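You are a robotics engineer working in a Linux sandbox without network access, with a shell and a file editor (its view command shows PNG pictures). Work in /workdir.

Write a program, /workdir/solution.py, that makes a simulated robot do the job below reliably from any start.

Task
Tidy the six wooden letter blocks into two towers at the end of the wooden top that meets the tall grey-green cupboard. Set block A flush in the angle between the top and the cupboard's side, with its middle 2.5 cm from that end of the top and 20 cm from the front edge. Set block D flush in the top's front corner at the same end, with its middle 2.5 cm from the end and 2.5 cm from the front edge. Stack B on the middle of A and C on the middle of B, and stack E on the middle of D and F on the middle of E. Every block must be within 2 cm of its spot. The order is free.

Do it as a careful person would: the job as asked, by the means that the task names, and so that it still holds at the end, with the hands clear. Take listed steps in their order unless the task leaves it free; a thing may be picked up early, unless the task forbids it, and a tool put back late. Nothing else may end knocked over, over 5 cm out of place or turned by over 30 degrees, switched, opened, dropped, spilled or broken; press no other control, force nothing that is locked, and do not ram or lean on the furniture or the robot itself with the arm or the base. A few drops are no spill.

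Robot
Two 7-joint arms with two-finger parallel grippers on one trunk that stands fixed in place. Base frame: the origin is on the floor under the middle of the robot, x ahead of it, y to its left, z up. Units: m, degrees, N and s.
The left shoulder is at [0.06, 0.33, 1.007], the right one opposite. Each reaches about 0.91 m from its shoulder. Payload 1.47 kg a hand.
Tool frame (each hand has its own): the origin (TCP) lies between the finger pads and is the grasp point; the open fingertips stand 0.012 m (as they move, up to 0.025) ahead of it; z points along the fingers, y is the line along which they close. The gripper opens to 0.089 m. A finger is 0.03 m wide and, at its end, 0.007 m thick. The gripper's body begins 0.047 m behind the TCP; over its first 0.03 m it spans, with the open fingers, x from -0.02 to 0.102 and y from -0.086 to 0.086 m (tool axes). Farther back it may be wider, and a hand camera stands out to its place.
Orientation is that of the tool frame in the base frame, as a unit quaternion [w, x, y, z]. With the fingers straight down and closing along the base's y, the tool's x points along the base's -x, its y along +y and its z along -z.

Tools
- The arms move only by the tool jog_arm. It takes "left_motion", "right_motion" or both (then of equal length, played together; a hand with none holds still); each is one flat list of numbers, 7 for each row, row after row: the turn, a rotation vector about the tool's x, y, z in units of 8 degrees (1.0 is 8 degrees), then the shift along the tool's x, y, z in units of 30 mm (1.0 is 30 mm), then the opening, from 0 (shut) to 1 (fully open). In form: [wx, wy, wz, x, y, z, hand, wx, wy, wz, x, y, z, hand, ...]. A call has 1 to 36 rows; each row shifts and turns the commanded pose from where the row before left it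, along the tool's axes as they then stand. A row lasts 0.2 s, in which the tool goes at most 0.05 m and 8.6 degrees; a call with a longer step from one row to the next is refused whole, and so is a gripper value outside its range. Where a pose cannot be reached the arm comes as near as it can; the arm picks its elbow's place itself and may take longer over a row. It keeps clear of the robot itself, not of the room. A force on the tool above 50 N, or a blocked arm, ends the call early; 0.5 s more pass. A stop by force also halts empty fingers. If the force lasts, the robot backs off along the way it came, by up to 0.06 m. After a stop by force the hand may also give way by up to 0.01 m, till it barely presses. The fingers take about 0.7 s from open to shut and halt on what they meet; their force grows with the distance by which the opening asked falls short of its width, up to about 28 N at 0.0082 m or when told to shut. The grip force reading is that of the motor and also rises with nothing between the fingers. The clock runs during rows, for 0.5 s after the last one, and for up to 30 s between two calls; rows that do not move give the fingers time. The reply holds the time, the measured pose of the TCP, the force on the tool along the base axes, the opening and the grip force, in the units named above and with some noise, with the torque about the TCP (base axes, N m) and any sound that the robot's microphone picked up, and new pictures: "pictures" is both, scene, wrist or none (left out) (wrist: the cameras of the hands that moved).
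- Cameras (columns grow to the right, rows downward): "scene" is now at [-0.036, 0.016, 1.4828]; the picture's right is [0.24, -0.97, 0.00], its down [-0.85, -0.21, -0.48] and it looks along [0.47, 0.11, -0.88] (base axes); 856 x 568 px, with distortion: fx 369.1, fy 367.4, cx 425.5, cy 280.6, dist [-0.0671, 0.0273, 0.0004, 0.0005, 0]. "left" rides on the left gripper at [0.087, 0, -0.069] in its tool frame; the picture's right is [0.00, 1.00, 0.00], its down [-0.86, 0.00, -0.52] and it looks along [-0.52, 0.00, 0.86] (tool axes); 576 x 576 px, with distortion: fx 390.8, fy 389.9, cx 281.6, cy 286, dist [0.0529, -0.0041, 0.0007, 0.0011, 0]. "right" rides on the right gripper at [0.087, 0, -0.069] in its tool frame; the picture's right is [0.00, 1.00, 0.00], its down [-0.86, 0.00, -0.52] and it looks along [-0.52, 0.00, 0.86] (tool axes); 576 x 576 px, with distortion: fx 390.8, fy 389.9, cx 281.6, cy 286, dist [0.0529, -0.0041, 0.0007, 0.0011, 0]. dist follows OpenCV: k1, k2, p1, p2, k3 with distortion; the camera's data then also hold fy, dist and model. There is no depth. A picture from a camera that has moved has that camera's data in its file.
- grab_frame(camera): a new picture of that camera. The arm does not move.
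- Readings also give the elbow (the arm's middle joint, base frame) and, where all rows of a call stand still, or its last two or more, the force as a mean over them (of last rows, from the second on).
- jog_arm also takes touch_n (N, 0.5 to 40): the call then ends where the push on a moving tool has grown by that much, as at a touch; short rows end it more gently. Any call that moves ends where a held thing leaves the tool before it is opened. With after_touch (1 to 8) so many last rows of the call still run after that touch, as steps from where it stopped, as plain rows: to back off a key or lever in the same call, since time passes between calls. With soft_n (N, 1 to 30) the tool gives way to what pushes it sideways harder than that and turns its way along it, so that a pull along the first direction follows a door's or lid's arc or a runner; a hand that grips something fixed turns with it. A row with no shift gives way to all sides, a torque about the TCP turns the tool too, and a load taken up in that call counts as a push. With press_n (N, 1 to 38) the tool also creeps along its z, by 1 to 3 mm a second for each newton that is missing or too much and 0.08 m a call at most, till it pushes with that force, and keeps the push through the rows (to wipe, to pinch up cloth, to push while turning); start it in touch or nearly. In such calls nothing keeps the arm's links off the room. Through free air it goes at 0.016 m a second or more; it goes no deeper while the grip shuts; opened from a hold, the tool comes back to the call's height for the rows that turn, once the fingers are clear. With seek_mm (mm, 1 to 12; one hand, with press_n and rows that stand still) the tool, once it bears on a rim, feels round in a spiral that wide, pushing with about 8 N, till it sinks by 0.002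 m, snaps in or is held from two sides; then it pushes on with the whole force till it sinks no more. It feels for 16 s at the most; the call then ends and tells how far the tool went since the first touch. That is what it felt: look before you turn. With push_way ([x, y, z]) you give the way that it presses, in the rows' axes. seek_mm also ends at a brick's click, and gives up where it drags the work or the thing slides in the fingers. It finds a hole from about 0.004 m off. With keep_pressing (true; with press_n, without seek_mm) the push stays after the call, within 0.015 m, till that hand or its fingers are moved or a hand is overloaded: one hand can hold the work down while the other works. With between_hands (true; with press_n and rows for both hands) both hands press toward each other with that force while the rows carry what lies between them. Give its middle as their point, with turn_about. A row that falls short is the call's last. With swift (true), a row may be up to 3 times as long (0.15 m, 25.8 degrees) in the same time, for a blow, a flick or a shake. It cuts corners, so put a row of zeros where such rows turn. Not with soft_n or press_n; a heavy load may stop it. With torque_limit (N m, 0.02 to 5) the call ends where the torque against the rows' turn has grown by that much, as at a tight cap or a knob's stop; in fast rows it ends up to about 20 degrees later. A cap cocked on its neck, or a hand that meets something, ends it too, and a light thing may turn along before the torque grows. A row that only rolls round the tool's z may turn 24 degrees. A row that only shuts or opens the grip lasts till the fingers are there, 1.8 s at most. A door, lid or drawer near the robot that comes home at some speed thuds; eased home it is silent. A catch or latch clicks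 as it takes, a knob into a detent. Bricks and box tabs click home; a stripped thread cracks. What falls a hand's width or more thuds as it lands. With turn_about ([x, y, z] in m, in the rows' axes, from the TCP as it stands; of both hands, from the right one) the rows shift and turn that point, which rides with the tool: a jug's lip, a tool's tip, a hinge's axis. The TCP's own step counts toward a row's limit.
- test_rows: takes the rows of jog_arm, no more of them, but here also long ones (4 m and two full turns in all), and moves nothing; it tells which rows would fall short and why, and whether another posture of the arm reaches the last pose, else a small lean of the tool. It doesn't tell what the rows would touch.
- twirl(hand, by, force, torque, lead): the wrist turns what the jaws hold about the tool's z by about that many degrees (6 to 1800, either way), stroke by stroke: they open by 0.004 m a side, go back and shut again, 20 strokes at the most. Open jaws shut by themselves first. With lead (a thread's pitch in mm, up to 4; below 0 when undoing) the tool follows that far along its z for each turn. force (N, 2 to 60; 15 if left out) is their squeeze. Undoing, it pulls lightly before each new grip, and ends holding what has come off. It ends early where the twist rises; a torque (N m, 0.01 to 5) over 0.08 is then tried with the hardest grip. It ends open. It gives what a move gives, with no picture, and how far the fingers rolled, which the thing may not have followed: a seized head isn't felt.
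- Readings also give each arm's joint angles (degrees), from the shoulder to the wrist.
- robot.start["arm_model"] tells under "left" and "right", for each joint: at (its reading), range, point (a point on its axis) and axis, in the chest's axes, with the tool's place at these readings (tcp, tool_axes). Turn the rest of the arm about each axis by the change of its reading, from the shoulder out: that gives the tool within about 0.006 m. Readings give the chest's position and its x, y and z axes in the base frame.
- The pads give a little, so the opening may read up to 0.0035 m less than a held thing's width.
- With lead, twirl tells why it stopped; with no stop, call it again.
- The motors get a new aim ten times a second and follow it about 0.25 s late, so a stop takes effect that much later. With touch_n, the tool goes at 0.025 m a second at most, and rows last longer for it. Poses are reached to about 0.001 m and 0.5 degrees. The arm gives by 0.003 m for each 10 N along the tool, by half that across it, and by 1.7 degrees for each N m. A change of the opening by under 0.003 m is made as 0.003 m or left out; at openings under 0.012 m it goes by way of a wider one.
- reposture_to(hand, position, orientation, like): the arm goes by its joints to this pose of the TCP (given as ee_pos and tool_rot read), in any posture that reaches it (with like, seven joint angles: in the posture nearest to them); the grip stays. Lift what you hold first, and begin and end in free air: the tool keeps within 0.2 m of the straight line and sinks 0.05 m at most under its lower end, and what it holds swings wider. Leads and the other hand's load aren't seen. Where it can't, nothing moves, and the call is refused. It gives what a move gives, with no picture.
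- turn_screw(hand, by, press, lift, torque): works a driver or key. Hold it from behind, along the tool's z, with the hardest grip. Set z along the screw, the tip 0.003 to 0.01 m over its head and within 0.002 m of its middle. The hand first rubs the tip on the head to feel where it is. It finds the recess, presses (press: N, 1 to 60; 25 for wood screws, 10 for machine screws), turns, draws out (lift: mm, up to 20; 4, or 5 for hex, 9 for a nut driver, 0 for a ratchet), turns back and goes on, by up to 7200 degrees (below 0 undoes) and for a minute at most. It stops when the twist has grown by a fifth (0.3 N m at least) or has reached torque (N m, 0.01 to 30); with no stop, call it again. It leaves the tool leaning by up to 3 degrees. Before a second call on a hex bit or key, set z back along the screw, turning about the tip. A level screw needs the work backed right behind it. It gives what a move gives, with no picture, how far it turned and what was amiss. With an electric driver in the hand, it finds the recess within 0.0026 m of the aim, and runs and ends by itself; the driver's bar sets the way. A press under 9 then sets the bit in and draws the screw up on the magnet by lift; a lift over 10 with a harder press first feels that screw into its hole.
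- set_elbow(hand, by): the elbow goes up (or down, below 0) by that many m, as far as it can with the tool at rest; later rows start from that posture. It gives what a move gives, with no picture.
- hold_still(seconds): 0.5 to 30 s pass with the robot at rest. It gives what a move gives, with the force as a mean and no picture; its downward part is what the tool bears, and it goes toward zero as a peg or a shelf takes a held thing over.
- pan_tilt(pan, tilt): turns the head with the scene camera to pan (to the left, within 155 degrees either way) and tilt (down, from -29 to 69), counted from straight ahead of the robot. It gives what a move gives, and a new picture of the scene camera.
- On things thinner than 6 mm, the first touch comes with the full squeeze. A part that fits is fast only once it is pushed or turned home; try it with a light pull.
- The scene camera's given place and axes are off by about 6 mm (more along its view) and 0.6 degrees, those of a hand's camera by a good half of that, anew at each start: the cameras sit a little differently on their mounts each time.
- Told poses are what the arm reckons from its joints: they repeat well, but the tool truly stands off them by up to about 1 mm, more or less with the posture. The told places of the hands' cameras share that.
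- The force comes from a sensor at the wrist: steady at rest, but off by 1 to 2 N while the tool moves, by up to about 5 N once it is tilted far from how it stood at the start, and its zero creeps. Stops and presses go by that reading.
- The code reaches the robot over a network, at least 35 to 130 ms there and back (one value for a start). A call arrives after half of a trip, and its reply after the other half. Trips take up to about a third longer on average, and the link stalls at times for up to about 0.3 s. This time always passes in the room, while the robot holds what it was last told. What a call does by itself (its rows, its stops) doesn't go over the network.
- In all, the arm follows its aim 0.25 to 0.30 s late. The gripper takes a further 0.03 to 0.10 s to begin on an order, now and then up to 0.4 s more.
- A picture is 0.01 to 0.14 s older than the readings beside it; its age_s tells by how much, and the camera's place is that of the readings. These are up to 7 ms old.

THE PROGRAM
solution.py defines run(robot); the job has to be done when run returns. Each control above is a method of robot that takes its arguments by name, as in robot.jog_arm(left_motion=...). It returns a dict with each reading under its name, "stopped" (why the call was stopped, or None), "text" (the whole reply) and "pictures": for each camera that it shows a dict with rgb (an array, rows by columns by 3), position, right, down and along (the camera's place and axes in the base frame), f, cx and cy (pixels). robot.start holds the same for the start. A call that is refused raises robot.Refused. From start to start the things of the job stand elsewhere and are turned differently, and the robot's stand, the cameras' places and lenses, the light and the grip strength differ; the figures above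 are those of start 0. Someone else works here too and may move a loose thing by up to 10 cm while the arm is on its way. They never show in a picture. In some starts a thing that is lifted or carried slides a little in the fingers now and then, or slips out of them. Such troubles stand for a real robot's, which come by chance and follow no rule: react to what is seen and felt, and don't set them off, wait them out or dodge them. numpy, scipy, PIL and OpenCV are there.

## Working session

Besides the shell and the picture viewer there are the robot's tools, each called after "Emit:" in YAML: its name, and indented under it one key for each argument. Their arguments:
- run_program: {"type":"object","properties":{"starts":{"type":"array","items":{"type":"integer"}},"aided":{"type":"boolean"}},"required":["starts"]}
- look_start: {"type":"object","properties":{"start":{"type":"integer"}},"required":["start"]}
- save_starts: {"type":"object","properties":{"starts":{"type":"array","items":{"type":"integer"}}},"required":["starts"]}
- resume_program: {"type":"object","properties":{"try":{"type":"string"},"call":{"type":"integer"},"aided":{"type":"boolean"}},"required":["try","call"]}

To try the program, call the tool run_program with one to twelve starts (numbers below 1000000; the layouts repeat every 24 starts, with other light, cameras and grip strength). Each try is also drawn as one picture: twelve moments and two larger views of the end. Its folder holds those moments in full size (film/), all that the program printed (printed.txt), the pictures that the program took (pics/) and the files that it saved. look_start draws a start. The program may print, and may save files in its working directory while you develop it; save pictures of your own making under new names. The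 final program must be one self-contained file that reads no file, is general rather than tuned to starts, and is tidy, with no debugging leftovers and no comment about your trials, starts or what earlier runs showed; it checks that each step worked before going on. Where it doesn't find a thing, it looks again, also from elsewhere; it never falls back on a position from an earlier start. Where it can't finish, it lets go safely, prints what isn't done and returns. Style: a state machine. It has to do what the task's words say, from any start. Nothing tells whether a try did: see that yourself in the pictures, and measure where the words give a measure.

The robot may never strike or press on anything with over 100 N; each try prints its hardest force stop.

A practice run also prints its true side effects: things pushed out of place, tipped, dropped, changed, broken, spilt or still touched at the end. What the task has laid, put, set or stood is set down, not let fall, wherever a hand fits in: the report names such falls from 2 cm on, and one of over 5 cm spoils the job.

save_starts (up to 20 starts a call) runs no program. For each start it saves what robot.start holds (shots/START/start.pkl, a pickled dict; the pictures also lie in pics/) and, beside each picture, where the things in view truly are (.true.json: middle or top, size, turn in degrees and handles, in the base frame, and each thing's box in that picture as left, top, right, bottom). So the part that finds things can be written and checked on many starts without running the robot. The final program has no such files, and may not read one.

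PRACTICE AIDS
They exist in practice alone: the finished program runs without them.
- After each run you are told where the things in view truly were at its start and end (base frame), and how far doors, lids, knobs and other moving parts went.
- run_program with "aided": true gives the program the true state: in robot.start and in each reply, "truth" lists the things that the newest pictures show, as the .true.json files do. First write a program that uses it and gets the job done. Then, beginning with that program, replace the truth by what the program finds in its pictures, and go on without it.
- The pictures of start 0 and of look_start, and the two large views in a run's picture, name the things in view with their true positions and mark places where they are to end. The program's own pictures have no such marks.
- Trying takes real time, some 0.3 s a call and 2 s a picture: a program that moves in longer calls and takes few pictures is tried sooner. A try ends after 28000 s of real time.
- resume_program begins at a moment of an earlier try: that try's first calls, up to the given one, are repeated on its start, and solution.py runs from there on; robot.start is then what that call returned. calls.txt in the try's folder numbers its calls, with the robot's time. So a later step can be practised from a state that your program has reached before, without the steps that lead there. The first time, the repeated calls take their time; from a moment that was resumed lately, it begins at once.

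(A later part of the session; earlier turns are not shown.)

```bash
cd /workdir; cat dev/src/30_bare.py dev/src/40_room.py dev/src/45_survey.py
```

```text
# ---------------------------------------------------------------------------- tumbled blocks
# A block has its letter on the top and, upright, on the side at that letter's foot. The rest is bare wood.

SIDE_FACE = np.array([[0.0, 0, 1], [1, 0, 0], [0, 1, 0]])  # right, up and outward on the side at +x


def square_scores(views, grid, step):
    """For each point of a level grid, how well the pictures show a bare face there, square to the
    grid: the strength of its four edges, less the detail between them."""
    out, span = round((SIDE / 2 - 0.0009) / step), round(0.028 / step) | 1
    edges, detail, count = np.zeros((2, 2, *grid.shape[:2])), 0.0, 0.5
    for view in views:
        shown = ndimage.minimum_filter(view.sample(grid, view.usable) > 0.99, 2 * span - 3, mode="constant")
        hues = view.sample(grid, view.hues) * np.float32([1, 1.5, 3])
        for axis, order in enumerate([(1, 0, 0), (0, 1, 0)]):
            rise = ndimage.gaussian_filter(hues, (0.0012 / step, 0.0012 / step, 0), order) * 0.003 / step
            edge = length(ndimage.uniform_filter1d(rise, span, 1 - axis))
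            edge = edge / np.sqrt(1 + edge / 0.2)
            edges[axis] += shown * [np.roll(edge, out, axis), np.roll(edge, -out, axis)]
            detail += shown * ndimage.uniform_filter(np.abs(rise[..., 0]), span)
        count += shown
    return (edges.prod(axis=(0, 1)) ** 0.25 - detail) / count


def find_bare_top(views, middle, reach, possible=lambda centres: True):
    """The block, at the level of `middle` and within reach of it, whose outline shows best; or None."""
    best = Block(middle, 0.0)
    for step, yaws in ((0.0015, np.arange(-45, 45, 6)), (0.0005, np.arange(-4, 5))):
        span, found = np.arange(-reach - 0.027, reach + 0.027, step), []
        for yaw in best.yaw + yaws * DEG:
            centres = flat_grid(span, span, 0.0) @ yawed(yaw).T + best.centre
            scores = square_scores(views, centres + UP * SIDE / 2, step) * possible(centres)
            found.append((scores.max(), Block(centres[np.unravel_index(scores.argmax(), scores.shape)], yaw)))
        score, best = max(found, key=lambda candidate: candidate[0])
        reach = 0.003
    return best if score > 0.085 else None


def read_side(views, side, letter):
    """What the pictures show on a block's side at +x: how squarely they face it, whether it bears
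    this letter, and by how many quarter turns the letter is off upright."""
    axes, middle = side.axes @ SIDE_FACE, side.centre + side.axes[:, 0] * SIDE / 2

    def squareness(view):
        way = view.position - middle
        return way @ axes[:, 2] / length(way) * view.sample(FACE @ axes.T + middle, view.usable).min()

    view, shares, readings = max(views, key=squareness), [], []
    for k, x, y in itertools.product(range(4), *[(-0.0015, 0, 0.0015)] * 2):
        points = (FACE @ yawed(k * np.pi / 2).T + [x, y, 0]) @ axes.T + middle
        face = fine_pattern(view.sample(points, view.hues)).reshape(-1, 3)
        shares.append(np.sum((PATTERNS[letter].T @ face) ** 2) / (np.sum(face ** 2) + 0.01))
        readings.append((legibility(face, letter), k))
    return squareness(view), squareness(view) > 0.2 and max(shares) > 0.42, max(readings)[1]


def is_side_of(view, seen, block):
    """Whether a block seen by its top letter is only this block's side: aslant, the two look alike."""
    outward = np.array([side.axes[:, 0] for side in block.sides])
    middles = block.centre + outward * SIDE / 2
    as_tops = view.lift(view.project(middles), seen.top)
    facing = np.sum((view.position - middles) * outward, axis=1) > 0
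    return (facing & (length((as_tops - seen.centre)[:, :2]) < 0.012)).any()


def recognise(view, block, letter):
    """A block whose top shows no letter, by a side letter or its outline near this place; or None."""
    if any(read_side([view], side, letter)[1] for side in block.sides):
        return block
    outline = find_bare_top([view], block.centre, 0.01)
    return outline if outline is None or outline.differs(block) else block


def side_to_turn_up(views, block, letter, letter_on_top):
    """The bearing of the side that should be the block's top, or None if it stands right. With a
    letter on top, the block's own y must point to that letter's head."""
    found = [(side.yaw, *read_side(views, side, letter)) for side in block.sides]
    lettered = {yaw: turns for yaw, _, shown, turns in found if shown}
    if letter_on_top:
        head = found[1][0]
        return head if head in lettered else None
    for yaw, turns in lettered.items():  # of two, the true top has the other at its letter's foot
        if any(abs(wrap(other - yaw - turns * np.pi / 2)) < DEG for other in lettered):
            return yaw
    return next(iter(lettered), min(found, key=lambda side: side[1])[0])
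# ---------------------------------------------------------------------------- the room

CELL = 0.01
MAP_LOW, MAP_HIGH = np.array([-0.02, 0.0, 0.0]), np.array([0.56, 0.90, 0.13])


class Room:
    """What is known of the furniture. The top's own frame has its origin at the front corner next
    to the cupboard, x into the depth and y away from the cupboard."""

    def __init__(self, corner, yaw):
        self.corner, self.yaw = np.array(corner, float), yaw
        self.cupboard_front = 0.0  # until it is measured, the cupboard may be as deep as the top
        self.gaps = None           # distance from the other things on the top, cell by cell

    @property
    def height(self):
        return self.corner[2]

    def to_base(self, points):
        return np.asarray(points, float) @ yawed(self.yaw).T + self.corner

    def to_top(self, points):
        return (points - self.corner) @ yawed(self.yaw)

    def spot(self, letter):
        """Where a block's middle is to end."""
        tower = next(tower for tower in TOWERS if letter in tower)
        return self.to_base([*TOWERS[tower], SIDE * (tower.index(letter) + 0.5)])

    def distance(self, points):
        """Distance of points from the top, the cupboard and the other things on the top."""
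        local = self.to_top(points)
        x, y, z = local.T
        cupboard = np.hypot(np.maximum(self.cupboard_front - x, 0), np.maximum(y, 0))
        return np.min([z, cupboard, self.clutter_distance(local)], axis=0)

    def clutter_distance(self, local):
        inside = np.clip(local, MAP_LOW, MAP_HIGH)
        beyond = length(local - inside)
        if self.gaps is None:
            return beyond
        cells = (inside - MAP_LOW) / CELL
        gap = ndimage.map_coordinates(self.gaps, cells.T, order=1, mode="nearest")
        return np.hypot(np.maximum(gap, 0), beyond) + np.minimum(gap, 0)


def find_height(pairs):
    """The height of the level plane on which pairs of pictures agree best, or None."""
    def detail(view):
        grey = np.log(view.rgb.mean(axis=2) + 10)
        band = cv2.GaussianBlur(grey, (0, 0), 1.5) - cv2.GaussianBlur(grey, (0, 0), 5)
        return view.usable * band / (np.sqrt(cv2.GaussianBlur(band * band, (0, 0), 8)) + 0.004)

    heights = np.arange(0.55, min(before.position[2] for before, _ in pairs) - 0.15, 0.004)
    agreement = np.zeros(len(heights))
    for before, after in pairs:
        rows, columns = before.rgb.shape[:2]
        pixels = lattice(np.arange(2, columns, 4), np.arange(2, rows, 4)).reshape(-1, 2)
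        here, there = detail(before)[pixels[:, 1], pixels[:, 0]], detail(after)
        rays = before.lift(pixels, before.position[2] - 1) - before.position
        for i, height in enumerate(heights):
            points = before.position + rays * (before.position[2] - height)
            agreement[i] += np.mean(here * after.sample(points, there)) / len(pairs)
    return heights[agreement.argmax()] if agreement.max() - np.median(agreement) > 0.02 else None


def find_corner(view, height):
    """Roughly, the front corner at which the wooden top ends on the right, as a Room; or None."""
    step, best, room = 0.004, 0.1, None
    for yaw in np.arange(-15, 16, 3) * DEG:
        grid = flat_grid(np.arange(0.1, 1.1, step), np.arange(-0.7, 0.8, step), height) @ yawed(yaw).T
        warmth = view.sample(grid, view.warmth)
        across = np.repeat([[-1 / 4], [1 / 4]], 4, axis=0)
        front = cv2.filter2D(warmth, -1, across * np.full((1, 90), 1 / 90), anchor=(0, 4))
        end = cv2.filter2D(warmth, -1, across.T * np.full((35, 1), 1 / 35), anchor=(4, 0))
        score = np.sqrt(np.maximum(front, 0) * np.maximum(end, 0))
        if score.max() > best:
            best, room = score.max(), Room(grid[np.unravel_index(score.argmax(), score.shape)], yaw)
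    return room


def find_cupboard_front(view, room):
    """How far behind the top's front edge the grey-green doors give way to the cupboard's side."""
    depths = np.arange(-0.08, 0.3, 0.002)
    side = room.to_base(lattice(depths, [0.0], np.arange(0.05, 0.25, 0.005))[:, 0])
    colours = np.log(view.sample(side) + 10)
    redness = np.median(colours[..., 0] - colours[..., 1], axis=1)
    rise = ndimage.correlate1d(redness, np.repeat([-1 / 20, 1 / 20], 20), mode="nearest")
    return max(depths[rise.argmax()] - 0.01, 0.0) if rise.max() > 0.02 else None


def map_clutter(views, room, blocks):
    """For each cell above the top, its distance from things other than these blocks. A cell
    counts as taken unless some picture shows bare wood, or a block, through it."""
    cells = room.to_base(lattice(*[np.arange(low, high + CELL / 2, CELL)
                                   for low, high in zip(MAP_LOW, MAP_HIGH)]))
    taken = np.ones(cells.shape[:3], bool)
    for view in views:
        top = cells[3:, 1:, 0]
        on_top = view.sample(top, view.warmth)[view.sample(top, view.usable) > 0.99]
        if len(on_top) < 200:
            continue
        wood = cv2.blur(view.warmth, (3, 3)) > 0.82 * np.percentile(on_top, 70) - 0.1
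        clear_to = 2 * wood * view.usable  # how far each pixel's ray is known to run free
        for block in sorted(blocks, key=lambda block: -length(block.centre - view.position)):
            outline = view.project(block.centre + 1.35 * BLOCK_HULL @ block.axes.T)
            if outline.min() > -500:
                cv2.fillConvexPoly(clear_to, cv2.convexHull(outline.astype(np.int32)),
                                   length(block.centre - view.position) + SIDE)
        doubt = 1 if view.camera in HANDS else 9  # in pixels; the head's camera is not calibrated
        taken &= view.sample(cells, cv2.erode(clear_to, None, iterations=doubt)) < length(cells - view.position)
    # Near the edges, floor and cupboard show through the air: there only what has a foot counts.
    taken[:5] = taken[:, :4] = False
    for rim in (taken[:10], taken[:, :11]):
        rim[:] = np.logical_and.accumulate(rim, axis=2)
    solid = ndimage.binary_opening(taken, np.ones((2, 2, 2)))
    # Things at the back may have wooden lids, which look like the top: fill in over and behind them.
    back = round((0.28 - MAP_LOW[0]) / CELL)
    solid[back:] = np.logical_or.accumulate(ndimage.maximum_filter(solid[back:], (1, 1, 5)), axis=0)
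    return ndimage.distance_transform_edt(~solid) * CELL - CELL / 2


def agreed_blocks(records, height):
    """For each letter, the block on which its sightings agree best, as the cameras now see them."""
    places = {}
    for view, sighting in records:
        again = read_panel(view, height + SIDE, view.lift(sighting.pixel[None], height + SIDE)[0, :2])
        if again and again.clear:
            places.setdefault(again.letter, []).append(again.block)
    return {letter: min(blocks, key=lambda block: sum(map(block.apart, blocks)))
            for letter, blocks in places.items()}


def edge_points(view, room, axis, stations):
    """Points where the wood begins, across the front edge (axis 0) or the end (axis 1). A fourth
    column holds each point's likely error, which grows as the view gets far and flat."""
    if room.to_top(view.position)[axis] < 0.04:
        return np.empty((0, 4))  # from outside, the top's own rim would show as wood too
    strips = flat_grid(stations, np.arange(-0.05, 0.06, 0.0004), 0.0)
    strips = room.to_base(strips if axis else strips[..., [1, 0, 2]])
    woodiness = view.sample(strips, view.warmth + view.hues[..., 0])  # warmer or brighter
    rise = ndimage.gaussian_filter(woodiness, (1, 3), order=(0, 1))
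    rise *= ndimage.minimum_filter(view.sample(strips, view.usable), (9, 25)) > 0.99
    points = strips[np.arange(len(stations)), rise.argmax(axis=1)][rise.max(axis=1) > 0.03]
    errors = 0.0003 + 0.003 * length(points - view.position) ** 2 / (view.position[2] - room.height)
    return np.column_stack([points, errors])


def fit_edges(views, room):
    """The Room that fits the top's two edges in these views, or None if they show too little."""
    front = np.vstack([edge_points(view, room, 0, np.arange(0.02, 0.5, 0.005)) for view in views])
    end = np.vstack([edge_points(view, room, 1, np.arange(0.03, 0.2, 0.003)) for view in views])
    if min(len(front), len(end)) < 15:
        return None

    def candidate(values):
        return Room([*values[:2], room.height], values[2])

    def misfit(values):
        return np.concatenate([candidate(values).to_top(points[:, :3])[:, axis] / points[:, 3]
                               for axis, points in enumerate((front, end))])

    values = [*room.corner[:2], room.yaw]
    for loss in ("soft_l1", "cauchy"):
        values = least_squares(misfit, values, loss=loss, f_scale=0.7).x
    on_line = np.abs(misfit(values)) < 2
    shares = on_line[:len(front)].mean(), on_line[len(front):].mean()
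    return candidate(values) if min(shares) > 0.5 else None


def calibrate(records, mounts, height):
    """Correct the cameras' mounts in place, so that their sightings of the letters agree.
    `records` holds (view, sighting) pairs. Returns the top's height and the misfit in pixels."""
    square = flat_grid([-PANEL / 2, PANEL / 2], [-PANEL / 2, PANEL / 2], 0.0).reshape(-1, 3)
    first_seen = {seen.letter: seen.block for _, seen in reversed(records)}
    letters, cameras = list(first_seen), list(mounts)
    pixels = [view.project(seen.block.centre + UP * SIDE / 2 + seen.size * square @ seen.block.axes.T)
              for view, seen in records]
    spread = np.tile([0.004, 0.004, 0.005] + [0.4 * DEG] * 3, len(cameras))

    def misfit(values):
        for camera, mount in zip(cameras, (values[1:1 + len(spread)] * spread).reshape(-1, 6)):
            mounts[camera][:] = mount
        places = dict(zip(letters, values[1 + len(spread):].reshape(-1, 3)))
        errors = []
        for (view, seen), found in zip(records, pixels):
            x, y, yaw = places[seen.letter]
            yaw = seen.block.yaw + wrap(yaw - seen.block.yaw, np.pi / 2)
            error = view.project(square @ yawed(yaw).T + [x, y, values[0] + SIDE]) - found
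            errors += [error.mean(axis=0), 0.3 * (error - error.mean(axis=0)).ravel()]
        return np.r_[np.concatenate(errors), 0.3 * values[1:1 + len(spread)]]

    values = np.concatenate([[height], np.concatenate([mounts[c] for c in cameras]) / spread]
                            + [[*first_seen[l].centre[:2], first_seen[l].yaw] for l in letters])
    for loss in ("soft_l1", "cauchy"):
        values = least_squares(misfit, values, loss=loss, f_scale=1.0, x_scale="jac", max_nfev=40).x
    errors = misfit(values)[:-len(spread)].reshape(-1, 10)[:, :2]
    return values[0], np.median(length(errors))
```

```bash
cd /workdir; cat dev/src/50_arm.py dev/src/60_hands.py
```

```text
# ---------------------------------------------------------------------------- arms and routes

ROW_SHIFT, ROW_TURN, MAX_ROWS = 0.03, 8 * DEG, 36
FULL_OPENING = 0.089
EASY_ROLL = 145 * DEG  # the wrist rolls this far either way in any posture
UPRIGHT_REACH = 0.48   # with the hand hanging this far from the shoulder, the upper arm stands upright
CLEARANCE = 0.002  # least gap between the padded model of the arm and anything else
LEEWAY = np.array([[0.006], [0.03]])  # the gaps kept while travelling: to the room, to blocks
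DETOUR_RISES = np.array([0.0, 0.03, 0.06, 0.1, 0.14])
INLAND = (0.14, 0.13, 0.0)  # a block may slip: it is carried this far from the top's front and end


@dataclass
class Pose:
    """A tool pose with level jaws. The camera's side faces `heading`; the wrist leans that way."""
    position: np.ndarray
    heading: float
    lean: float = 0.0

    @property
    def axes(self):
        return yawed(self.heading) @ turn([0, self.lean, 0]) @ np.diag([1.0, -1.0, -1.0])

    @property
    def facing(self):
        return np.array([np.cos(self.heading), np.sin(self.heading), 0.0])

    def shifted(self, by):
        return replace(self, position=self.position + by)

    def at_height(self, z):
        return self.shifted(UP * (z - self.position[2]))


def between(start, end, step=ROW_SHIFT):
    """The poses, one for each row, that lead from start to end."""
    shift, spin, tip = end.position - start.position, end.heading - start.heading, end.lean - start.lean
    count = int(np.ceil(max(length(shift) / step, np.hypot(spin, tip) / ROW_TURN) - 1e-6))
    return [Pose(start.position + shift * t, start.heading + spin * t, start.lean + tip * t)
            for t in np.arange(1, count + 1) / max(count, 1)]


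def fingertip_reach(opening):
    return np.interp(opening, [0.04, 0.062, FULL_OPENING], [0.0245, 0.021, 0.012])


def hand_spheres(opening):
    """The hand as spheres (x, y, z, radius) in the tool frame; all but the fingers are padded."""
    tip, half = fingertip_reach(opening), opening / 2
    one_side = [(x, half + 0.0035, tip - back, 0.004)
                for x in (-0.012, 0, 0.012) for back in (0.004, 0.012)]
    one_side += [(x, half + 0.007, tip - back, 0.008)
                 for x in (-0.009, 0.009) for back in (0.02, 0.032, 0.044)]
    one_side += [(0, half + 0.008, tip - 0.058, 0.021), (0, half + 0.03, -0.07, 0.018),  # linkage
                 (0.004, 0.028, -0.072, 0.03), (0, 0.014, -0.11, 0.04), (0, 0.014, -0.14, 0.042),
                 (0, 0.015, -0.17, 0.044), (0, 0, -0.21, 0.048), (0, 0.008, -0.25, 0.05),  # wrist
                 (-0.052, 0.012, -0.089, 0.011), (-0.052, 0.012, -0.116, 0.011),  # box on the back
                 (0.093, 0.006, -0.079, 0.023), (0.06, 0, -0.11, 0.014)]  # camera and its strut
    return np.vstack([one_side, np.array(one_side) * [1, -1, 1, 1]])


# The forearm as spheres: along it from the wrist, along the wrist's bending axis, padded radius.
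FOREARM = np.array([(0, 0.022, 0.05), (0, -0.05, 0.052), (-0.04, -0.06, 0.04), (-0.07, -0.054, 0.04),
                    (-0.1, -0.036, 0.042), (-0.14, 0, 0.054), (-0.2, 0, 0.054), (-0.26, 0, 0.06),
                    (-0.34, 0, 0.15)])
# A held block as points on its edges, a little inside so that it may rest on its support.
BLOCK_HULL = lattice(*[np.linspace(-1, 1, 3) * (SIDE / 2 - 0.003)] * 3).reshape(-1, 3)


@dataclass
class Route:
    """A checked chain of poses, and the arm's state at its end."""
    poses: list
    end: Pose
    joints: np.ndarray


class Arm:
    """One arm's kinematics, and where its hand was last reported."""

    def __init__(self, hand, start):
        model = start["arm_model"][hand]
        chest, origin = np.array(start["chest axes"]).T, np.array(start["chest position"])
        self.hand = hand
        self.reference = np.radians(model["at"])
        self.limits = np.radians(model["range"]).T + [[6 * DEG], [-6 * DEG]]
        self.pivots = np.array(model["point"]) @ chest.T + origin
        self.hinges = np.array(model["axis"]) @ chest.T
        self.hinges /= length(self.hinges)[:, None]
        self.tcp = chest @ model["tcp"] + origin
        self.tool_axes = chest @ np.array(model["tool_axes"]).T
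        self.shoulder, elbow, wrist = self.pivots[[0, 3, 4]]
        self.span = length(elbow - self.shoulder) + length(wrist - elbow) - 0.012
        self.wrist_back = (self.tcp - wrist) @ self.tool_axes[:, 2]
        self.wrist_aside = length(np.cross(self.tcp - wrist, self.tool_axes[:, 2]))
        self.read(start)
        picture = start["pictures"][hand]
        self.eye = (picture["position"] - self.pose.position) @ self.axes
        self.gaze = (picture["along"] - 0.2 * picture["down"]) @ self.axes  # clear of the fingers

    def read(self, reply):
        w, *xyz = reply[f"{self.hand}_tool_rot"]
        self.axes = Rotation.from_quat([*xyz, w]).as_matrix()
        self.pose = Pose(np.array(reply[f"{self.hand}_ee_pos"]),
                         heading=np.arctan2(self.axes[0, 1], -self.axes[1, 1]),
                         lean=np.arctan2(-self.axes[2, 0], -self.axes[2, 2]))
        self.joints = np.radians(reply[f"{self.hand}_joint angles"])
        self.width = reply[f"{self.hand}_grip_width"]

    @property
    def here(self):
        return Route([], self.pose, self.joints)

    @property
    def holds_block(self):
        return SIDE - 0.0045 < self.width < SIDE * np.sqrt(2)

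    def chain(self, joints):
        """The TCP, the tool's axes, and each joint's pivot and hinge."""
        axes, origin = np.eye(3), np.zeros(3)
        pivots, hinges = np.empty((7, 3)), np.empty((7, 3))
        for i, angle in enumerate(joints - self.reference):
            pivots[i], hinges[i] = axes @ self.pivots[i] + origin, axes @ self.hinges[i]
            axes = axes @ turn(self.hinges[i] * angle)
            origin = pivots[i] - axes @ self.pivots[i]
        return axes @ self.tcp + origin, axes @ self.tool_axes, pivots, hinges

    def reaches(self, pose, slack=0.0):
        along = pose.axes[:, 2]
        way = pose.position - self.wrist_back * along - self.shoulder
        return np.hypot(way @ along, length(np.cross(way, along)) - self.wrist_aside) < self.span + slack

    def step(self, joints, pose):
        """The joints at a nearby pose, by the least motion, and the forearm's spheres; or None."""
        goal_axes = pose.axes
        for _ in range(8):
            tcp, axes, pivots, hinges = self.chain(joints)
            error = np.r_[pose.position - tcp, 0.3 * turn_of(goal_axes @ axes.T)]
            if length(error) < 0.001:
                break
            slopes = np.vstack([np.cross(hinges, tcp - pivots).T, 0.3 * hinges.T])
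            joints = joints + slopes.T @ np.linalg.solve(slopes @ slopes.T + 1e-5 * np.eye(6), error)
        else:
            return None
        forward = hinges[4] * np.sign(hinges[4] @ (pivots[4] - pivots[3]))
        return joints, pivots[4] + FOREARM[:, :2] @ np.array([forward, hinges[5]])

    def homeward(self, point):
        """The level direction from a point to the shoulder."""
        way = (self.shoulder - point) * [1, 1, 0]
        return way / length(way)

    def roll(self, point, heading):
        """How far the wrist is rolled from the middle of its range, where the camera's side
        faces away from the shoulder."""
        return wrap(heading - bearing(point - self.shoulder))

    def hanging_at(self, place):
        """A pose with the fingers straight down, and the wrist rolled much as it is now."""
        roll = np.clip(self.roll(self.pose.position, self.pose.heading), -EASY_ROLL, EASY_ROLL)
        return Pose(place, bearing(place - self.shoulder) + roll)

    def in_turn(self, rolls):
        """These rolls in the order that takes the least turning."""
        return sorted(rolls, reverse=bool(self.roll(self.pose.position, self.pose.heading) > 0))

    def looking_at(self, point, heading, lean, distance):
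        pose = Pose(point, heading, lean)
        return pose.shifted(-pose.axes @ (self.eye + distance * self.gaze / length(self.gaze)))


class Pilot:
    """Finds routes for one arm among given blocks, with a given opening and load. All its margins
    are less by `slack`, so that a move once begun doesn't fail for a hair's breadth."""

    def __init__(self, arm, room, blocks, opening, load=None, slack=0.0):
        self.arm, self.room, self.blocks, self.slack = arm, room, list(blocks), slack
        self.spheres, self.loaded = hand_spheres(opening), load is not None
        if self.loaded:
            hull = BLOCK_HULL @ (turn([0, load.lean, 0]) @ yawed(load.askew)).T + load.offset
            self.spheres = np.vstack([self.spheres, np.column_stack([hull, np.zeros(len(hull))])])

    def gaps(self, pose):
        """Two rows: each sphere's distance from the room, and from the blocks."""
        centres = self.spheres[:, :3] @ pose.axes.T + pose.position
        to_blocks = np.ones(len(centres))
        for block in self.blocks:
            to_blocks = np.minimum(to_blocks, box_distance(centres, block.centre, block.axes, SIDE / 2))
        return np.array([self.room.distance(centres), to_blocks]) - self.spheres[:, 3] + self.slack

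    def fits(self, pose):
        return self.arm.reaches(pose, self.slack) and self.gaps(pose).min() > CLEARANCE

    def straight(self, before, *stops, leeway=CLEARANCE):
        """The route that follows `before` straight through these stops, or None. A part that
        starts too close to something may move as long as it comes no closer."""
        poses, last = [], before.end
        for stop in stops:
            poses += between(last, stop)
            last = stop
        allowed = np.minimum(self.gaps(before.end) - 0.001,
                             np.clip(self.gaps(last) - 0.001, CLEARANCE, leeway))
        for pose in reversed(poses):
            if not self.arm.reaches(pose, self.slack) or (self.gaps(pose) < allowed).any():
                return None
        joints, forearm = self.arm.step(before.joints, before.end) or (before.joints, None)
        if forearm is None:
            return None
        allowed = np.minimum(self.room.distance(forearm) - FOREARM[:, 2] - 0.001, CLEARANCE) - self.slack
        play = (4 if self.slack else 1) * DEG
        low, high = np.minimum(self.arm.limits[0], joints), np.maximum(self.arm.limits[1], joints)
        for pose in poses:
            joints, forearm = self.arm.step(joints, pose) or (joints, None)
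            if (forearm is None or (joints < low - play).any() or (joints > high + play).any()
                    or (self.room.distance(forearm) - FOREARM[:, 2] < allowed).any()):
                return None
        return Route(poses, last, joints)

    def above(self, pose, rise):
        """A pose this much higher, drawn back toward the shoulder as far as needed; or None."""
        if rise < 0.001:
            return pose
        home = self.arm.homeward(pose.position)
        raised = (pose.shifted(UP * rise + home * back) for back in np.arange(0, rise + 0.03, 0.02))
        return first(filter(self.fits, raised))

    def ways(self, start, end):
        """Pairs of places to pass between two poses, the best first. The wrist turns from the one
        to the other; near the top's front edge it has the most room for that."""
        ends = self.room.to_top(np.array([start.position, end.position]))
        sideways = np.clip(self.room.to_top(self.arm.shoulder)[1], 0.2, 0.42)
        inland, inside, outside = (self.room.to_base([(depth, sideways, 0)] * 2)
                                   for depth in (INLAND[0], 0.07, -0.06))
        if self.loaded:
            return self.room.to_base(np.maximum(ends, INLAND)), inland, (), inside
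        return (), inside, outside

    def travel(self, before, goal):
        """A route to the goal that stays as low as it can, turning the wrist whichever way works."""
        if not self.fits(goal):
            return None
        start = before.end
        short = wrap(goal.heading - start.heading)
        low, high = sorted([start.position[2], goal.position[2]])
        for way, z in itertools.product(self.ways(start, goal), (low, *high + DETOUR_RISES)):
            for spin in (short, short - np.copysign(2 * np.pi, short)):
                end = replace(goal, heading=start.heading + spin)
                stops = [self.above(pose, z - pose.position[2]) for pose in (start, end)]
                if all(stops):
                    stops[1:1] = [Pose(place, stop.heading, stop.lean * self.loaded).at_height(stop.position[2])
                                  for place, stop in zip(way, stops)]
                    route = self.straight(before, *stops, end, leeway=LEEWAY)
                    if route:
                        return route
        return None


# ---------------------------------------------------------------------------- planning a move

LEANS = np.array([0, 13, 26, 33, 40, -13, -26, -38]) * DEG
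TWISTS = np.array([0, *np.outer(np.arange(4, 33, 4), [1, -1]).ravel()]) * DEG
FINGER_RISE = SIDE + 0.008  # takes the fingers just over the other blocks
CARRY_RISE = SIDE + 0.028   # the same for a held block, which may slide down in the fingers
NEARLY_DOWN = 0.007        # the last stretch above a support, which is made slowly
LOOK_RISE = 0.075


@dataclass(eq=False)
class Grip:
    """How a block sits in the hand: the lean at which it is level, its middle in the tool, and
    how far it is turned from square to the jaws."""
    lean: float
    offset: np.ndarray
    askew: float = 0.0

    @classmethod
    def leaning(cls, lean, askew=0.0):
        """The deepest grip at this lean that keeps the fingertips off the block's support."""
        lowest = fingertip_reach(SIDE) * np.cos(lean) + 0.016 * abs(np.sin(lean))
        return cls(lean, np.array([0, 0, (lowest + 0.006 - SIDE / 2) / np.cos(lean)]), askew)

    @property
    def width(self):
        return SIDE * (np.cos(self.askew) + abs(np.sin(self.askew)))

    @property
    def opening(self):
        return self.width + (0.012 if self.askew else 0.02)

    def pose(self, block):
        """The tool's pose on a block, with the camera's side toward the block's own x."""
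        pose = Pose(block.centre, block.yaw + self.askew, self.lean)
        return pose.shifted(-pose.axes @ self.offset)


GRIPS = [Grip.leaning(lean) for lean in LEANS]
# Only for fetching a block out of a tight place: grips by its upright edges, and low fingertip grips.
FETCHING_GRIPS = [Grip.leaning(lean, askew * DEG) for lean in LEANS for askew in (45, 28, -28)]
FETCHING_GRIPS += [Grip(lean * DEG, np.array([0, 0, depth]), askew * DEG)
                   for lean, depth in ((40, 0.027), (-38, 0.027), (-50, 0.016), (-50, 0.027), (-58, 0.027), (-66, 0.027))
                   for askew in (0, 14, -14, 28, -28, 45)]
# Pairs of grips that differ by a quarter turn: taking with one and setting with the other tips a block.
TIPPING_GRIPS = [[Grip(lean * DEG, np.array([0, 0, 0.022])) for lean in pair]
< truncated lines 304-338 >
... block among the others."""

    def __init__(self, arms, busy, room, blocks, letter, failed, slack=0.0):
        self.arms, self.busy, self.room, self.slack = arms, busy, room, slack
        self.letter, self.failed = letter, failed
        self.others = [block for name, block in blocks.items() if name != letter]
        self.takings = {}  # the routes onto the block that have been sought

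    def empty(self, arm, grip, *also):
        return Pilot(arm, self.room, [*self.others, *also], grip.opening, slack=self.slack)

    def loaded(self, arm, grip):
        return Pilot(arm, self.room, self.others, grip.width, grip, self.slack)

    # The legs of a move. Each continues a route, and gives None where there is no way.

    def to_block(self, arm, before, grip, block):
        """To a place over the block from which the camera sees it and the fingers can go around it."""
        pilot, grasp = self.empty(arm, grip, block), grip.pose(block)
        for entry in filter(pilot.fits, entries(grasp)):
            lookout = pilot.above(entry, LOOK_RISE - (entry.position - grasp.position)[2])
            route = lookout and pilot.travel(before, lookout)
            if route and self.onto_block(arm, route, grip, block):
                return route
        return None

    def onto_block(self, arm, before, grip, block):
        pilot, grasp = self.empty(arm, grip, block), facing_like(grip.pose(block), before.end)
        return first(pilot.straight(before, entry, grasp) for entry in entries(grasp))

    def lift(self, arm, before, grip):
        """Take the block up to carrying height, first drawing it out from under anything over it."""
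        pilot, pose = self.loaded(arm, grip), before.end
        rise = self.room.height + SIDE / 2 + CARRY_RISE - (pose.position + pose.axes @ grip.offset)[2]
        for up, back in ((0.012, 0), (0.008, 0.03), (0.004, 0.03), (0.004, 0.06)):
            out = pose.shifted(UP * up + pose.facing * np.copysign(back, pose.lean))
            lifted = pilot.above(out, rise - up)
            route = lifted and pilot.straight(before, out, lifted)
            if route:
                return route
        return None

    def to_target(self, arm, before, grip, target):
        """Lift the block, and bring it to where the camera sees the support under it."""
        pilot, pose = self.loaded(arm, grip), grip.pose(target)
        eye = pose.position + pose.axes @ arm.eye - target.centre
        slope = (eye[2] + SIDE / 2) / max(eye @ pose.facing - SIDE / 2, 0.01)
        hover = pilot.above(pose, np.clip(SIDE * slope + 0.004, SIDE, 0.07) if slope < 2 else SIDE)
        lift = hover and self.lift(arm, before, grip)
        carry = lift and pilot.travel(lift, hover)
        return carry and replace(carry, poses=lift.poses + carry.poses)

    def onto_target(self, arm, before, grip, target):
        """To just above the support, with the block level."""
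        pose = facing_like(grip.pose(target), before.end)
        return self.loaded(arm, grip).straight(before, pose.shifted(UP * 0.016),
                                               pose.shifted(UP * NEARLY_DOWN))

    def off_block(self, arm, before, grip, block):
        """Take the open fingers off a block, upward or else sideways, to where it can be seen."""
        pilot, pose = self.empty(arm, grip, block), before.end
        for way in (UP * FINGER_RISE, pose.facing * 0.045 + UP * 0.012):
            lookout = pilot.above(pose.shifted(way), LOOK_RISE - way[2])
            route = lookout and pilot.straight(before, pose.shifted(way), lookout)
            if route:
                return route
        return None

    def rehearse_taking(self, arm, grip, block):
        key = arm, grip, block.yaw, *block.centre
        if key not in self.takings:
            route = self.to_block(arm, arm.here, grip, block)
            route = route and self.onto_block(arm, route, grip, block)
            self.takings[key] = route if route and self.lift(arm, route, grip) else None
        return self.takings[key]

    def rehearse_setting(self, arm, before, grip, target):
        """The route that carries the block to its target, if it can be set down there; or None."""
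        carry = self.to_target(arm, before, grip, target)
        route = carry and self.onto_target(arm, carry, grip, target)
        route = route and self.empty(arm, grip).straight(route, route.end.shifted(-UP * NEARLY_DOWN))
        return route and self.off_block(arm, route, grip, target) and carry

    # The choices, each with a cost.

    def tightness(self, arm, grip, block):
        """A cost for the hand's nearness to other things at a block; None where it doesn't fit."""
        pilot, pose = self.empty(arm, grip), grip.pose(block)
        if not pilot.fits(pose):
            return None
        centres = pilot.spheres[:, :3] @ pose.axes.T + pose.position
        off_support = centres[:, 2] - pilot.spheres[:, 3] > block.centre[2] - SIDE / 2 + 0.016
        return 200 * max(0.012 - pilot.gaps(pose)[:, off_support].min(), 0)

    def grasps(self, arm, grip, sides):
        costs = [(self.tightness(arm, grip, side), side) for side in sides]
        return [(cost, side) for cost, side in costs if cost is not None]

    def settings(self, arm, grip, target, twists):
        """Ways to set a block on a target: square to it, or twisted where the reach needs that."""
        found = []
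        for twist in twists:
            corner_out = SIDE / 2 * (np.cos(twist) + abs(np.sin(twist)))
            off_end = max(corner_out + 0.001 - self.room.to_top(target.centre)[1], 0)
            centre = target.centre + yawed(self.room.yaw) @ [0, off_end, 0]
            for side in Block(centre, target.yaw + twist).sides:
                cost = self.tightness(arm, grip, side)
                if cost is not None:
                    found.append((cost + abs(twist) / DEG, side))
            if len(found) >= 8:
                break
        return sorted(found, key=lambda choice: choice[0])

    def exposure(self, carry):
        """A cost for carrying a block long, high or near the front edge."""
        depth, _, height = self.room.to_top(np.array([pose.position for pose in carry.poses])).T
        return np.sum(height * INLAND[0] / np.clip(depth, 0.03, INLAND[0]))

    def best_that_works(self, options):
        """Of (cost, Move) pairs, the best of the few cheapest that can be made all the way; or None."""
        failures, working = Counter(), []
        for cost, move in sorted(options, key=lambda option: option[0]):
            setting = move.arm, move.release, move.target.yaw, *move.target.centre
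            if len(working) == 6 or failures[setting] >= 2 or any(map(move.like, self.failed)):
                continue
            taken = self.rehearse_taking(move.arm, move.grip, move.source)
            carry = taken and self.rehearse_setting(move.arm, taken, move.release, move.target)
            if carry:
                working.append((cost + self.exposure(carry), move))
            elif taken:
                failures[setting] += 1
        return min(working, key=lambda option: option[0])[1] if working else None

    def options(self, arm, grip, grasps, release, settings):
        """A (cost, Move) pair for each of these grasps with each of these settings."""
        beside_cupboard = self.room.to_top(arm.shoulder)[1] < 0
        base = (2 * abs(grip.lean) + (grip.lean < 0) + 2 * bool(grip.askew)
                + (arm is not self.busy) + 0.5 * beside_cupboard)
        for (cost_a, a), (cost_b, b) in itertools.product(grasps, settings):
            spin = abs(arm.roll(a.centre, a.yaw) - arm.roll(b.centre, b.yaw))
            yield base + cost_a + cost_b + 0.4 * spin, Move(self.letter, arm, grip, a, release, b)

    def can_take(self, source, grips):
        return any(self.rehearse_taking(arm, grip, side) for grip in grips for arm in self.arms
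                   for _, side in self.grasps(arm, grip, source.sides))

    def plan(self, source, target, twists=(0.0,), grips=GRIPS, suits=lambda move: True):
        """The cheapest Move from source to target that suits and works, or None."""
        options = []
        for arm, grip in itertools.product(self.arms, grips):
            grasps = self.grasps(arm, grip, source.sides)
            if grasps:
                options += self.options(arm, grip, grasps, grip, self.settings(arm, grip, target, twists))
        return self.best_that_works(option for option in options if suits(option[1]))

    def free_places(self, source, target):
        """Roomy places on the top, clear of the towers, the handiest first."""
        grid = flat_grid(np.arange(0.07, 0.25, 0.03), np.arange(0.13, 0.5, 0.03), SIDE / 2).reshape(-1, 3)
        room_around = self.room.clutter_distance(grid)
        grid = self.room.to_base(grid)
        for block in self.others:
            room_around = np.minimum(room_around, length((grid - block.centre)[:, :2]) - SIDE / 2)
        cost = (length(grid - source.centre) + 1.5 * length(grid - target.centre)
                - 3 * np.minimum(room_around, 0.1))
        return [Block(grid[i], self.room.yaw) for i in np.argsort(cost) if room_around[i] > 0.05]

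    def plan_aside(self, source, places, suits=lambda move: True, goes_on=lambda move: True):
        """A Move to one of these free places, or None."""
        grips = first(grips for grips in (GRIPS, FETCHING_GRIPS) if self.can_take(source, grips)) or []
        for place in places[:6] + places[6::4][:6]:
            for yaw in (0, 22 * DEG, -22 * DEG):
                move = self.plan(source, replace(place, yaw=place.yaw + yaw), grips=grips, suits=suits)
                if move and goes_on(move):
                    return move
        return None

    def plan_toward(self, source, target):
        """A Move to the target, or else to a place from which the block can go on to it; as
        square to the target as the arms' reach allows. Or None."""
        places = self.free_places(source, target)
        if not self.can_take(source, GRIPS):
            return self.plan_aside(source, places)
        for most in (0, 8, 16, 32):
            twists = TWISTS[np.abs(TWISTS) <= most * DEG + 1e-6]
            if any(self.settings(arm, grip, target, twists) for arm in self.arms for grip in GRIPS):
                move = self.plan(source, target, twists) or self.plan_aside(
                    source, places, goes_on=lambda move: self.plan(move.target, target, twists))
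                if move:
                    return move
        return None

    def plan_tipping(self, source):
        """A Move that turns a block's side at +x up, or None."""
        places, options = self.free_places(source, source), []
        for arm, (grip, release) in itertools.product(self.arms, TIPPING_GRIPS):
            grasps = self.grasps(arm, grip, [source.sides[0 if grip.lean > 0 else 2]])
            for place in places[:16:2] if grasps else []:
                settings = self.settings(arm, release, place, [0.0, 45 * DEG])
                options += self.options(arm, grip, grasps, release, settings)
        return self.best_that_works(options)

    def plan_righting(self, source):
        """A Move that turns a block's side at +x up, or else takes it to where that can be done; or None."""
        return self.plan_tipping(source) or self.plan_aside(
            source, self.free_places(source, source),
            suits=lambda move: np.cos(move.turns(source).yaw - self.room.yaw) < -0.5,
            goes_on=lambda move: self.plan_tipping(move.turns(source)))

    def place_for_held(self, move):
        """A free place on which the block in the hand can be set down, or None."""
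        arm, grip = move.arm, move.release
        held = Block(arm.pose.position, arm.pose.heading)
        for place in self.free_places(held, held)[:24:2]:
            settings = [side for _, side in self.settings(arm, grip, place, [0.0, 45 * DEG])]
            for side in sorted(settings, key=lambda side: abs(wrap(side.yaw - held.yaw))):
                if side.apart(move.target) > SIDE and self.rehearse_setting(arm, arm.here, grip, side):
                    return side
        return None

# ---------------------------------------------------------------------------- the robot

class Body:
    """The robot's controls, with the arms' state kept up to date."""

    def __init__(self, robot):
        self.robot = robot
        self.arms = {hand: Arm(hand, robot.start) for hand in HANDS}
        self.openings = {hand: arm.width for hand, arm in self.arms.items()}
        self.mounts = {camera: np.zeros(6) for camera in (*HANDS, "scene")}

    def view(self, camera, reply=None):
        reply = reply or self.robot.grab_frame(camera=camera)
        return View(camera, reply["pictures"][camera], self.mounts[camera])

    def view_from_head(self, pan, tilt):
        self.robot.pan_tilt(pan=pan, tilt=tilt)
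        return self.view("scene")

    def read(self, reply):
        for arm in self.arms.values():
            arm.read(reply)

    def raise_elbow(self, arm):
        self.read(self.robot.set_elbow(hand=arm.hand, by=0.15))

    def untwist(self, arm):
        """Turn an upright upper arm about itself to the middle of its range, and tip it back a little."""
        place = arm.pose.position + 0.05 * arm.homeward(arm.pose.position)
        like = np.degrees([bearing(place - arm.shoulder), -10 * DEG, 0, *arm.joints[3:]])
        *xyz, w = Rotation.from_matrix(arm.axes).as_quat().tolist()
        with suppress(self.robot.Refused):
            self.read(self.robot.reposture_to(hand=arm.hand, position=place.tolist(),
                                              orientation=[w, *xyz], like=like.tolist()))

    def drive(self, arm, poses, opening=None, **guard):
        """Move through the poses and come to rest. Returns whether the hand got to the last."""
        if opening is not None:
            self.openings[arm.hand] = opening
        hand = min(self.openings[arm.hand] / FULL_OPENING, 1.0)
        goal = poses[-1] if poses else arm.pose
        rows, position, axes = [], arm.pose.position, arm.axes
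        for pose in [*poses, goal, goal]:
            spin = turn_of(axes.T @ pose.axes) / ROW_TURN
            parts = int(np.ceil(length(spin) / 1.05)) or 1
            for _ in range(parts):
                shift = axes.T @ (pose.position - position) / ROW_SHIFT
                rows.append([*spin / parts, *shift / parts, hand])
                axes = axes @ turn(spin / parts * ROW_TURN)
            position = pose.position
        for batch in np.array_split(rows, int(np.ceil(len(rows) / MAX_ROWS))):
            reply = self.robot.jog_arm(**{f"{arm.hand}_motion": batch.ravel().tolist()}, **guard)
            self.read(reply)
            if reply["stopped"]:
                return False
        return (length(arm.pose.position - goal.position) < 0.004
                and length(turn_of(arm.axes.T @ goal.axes)) < 2 * DEG)
```

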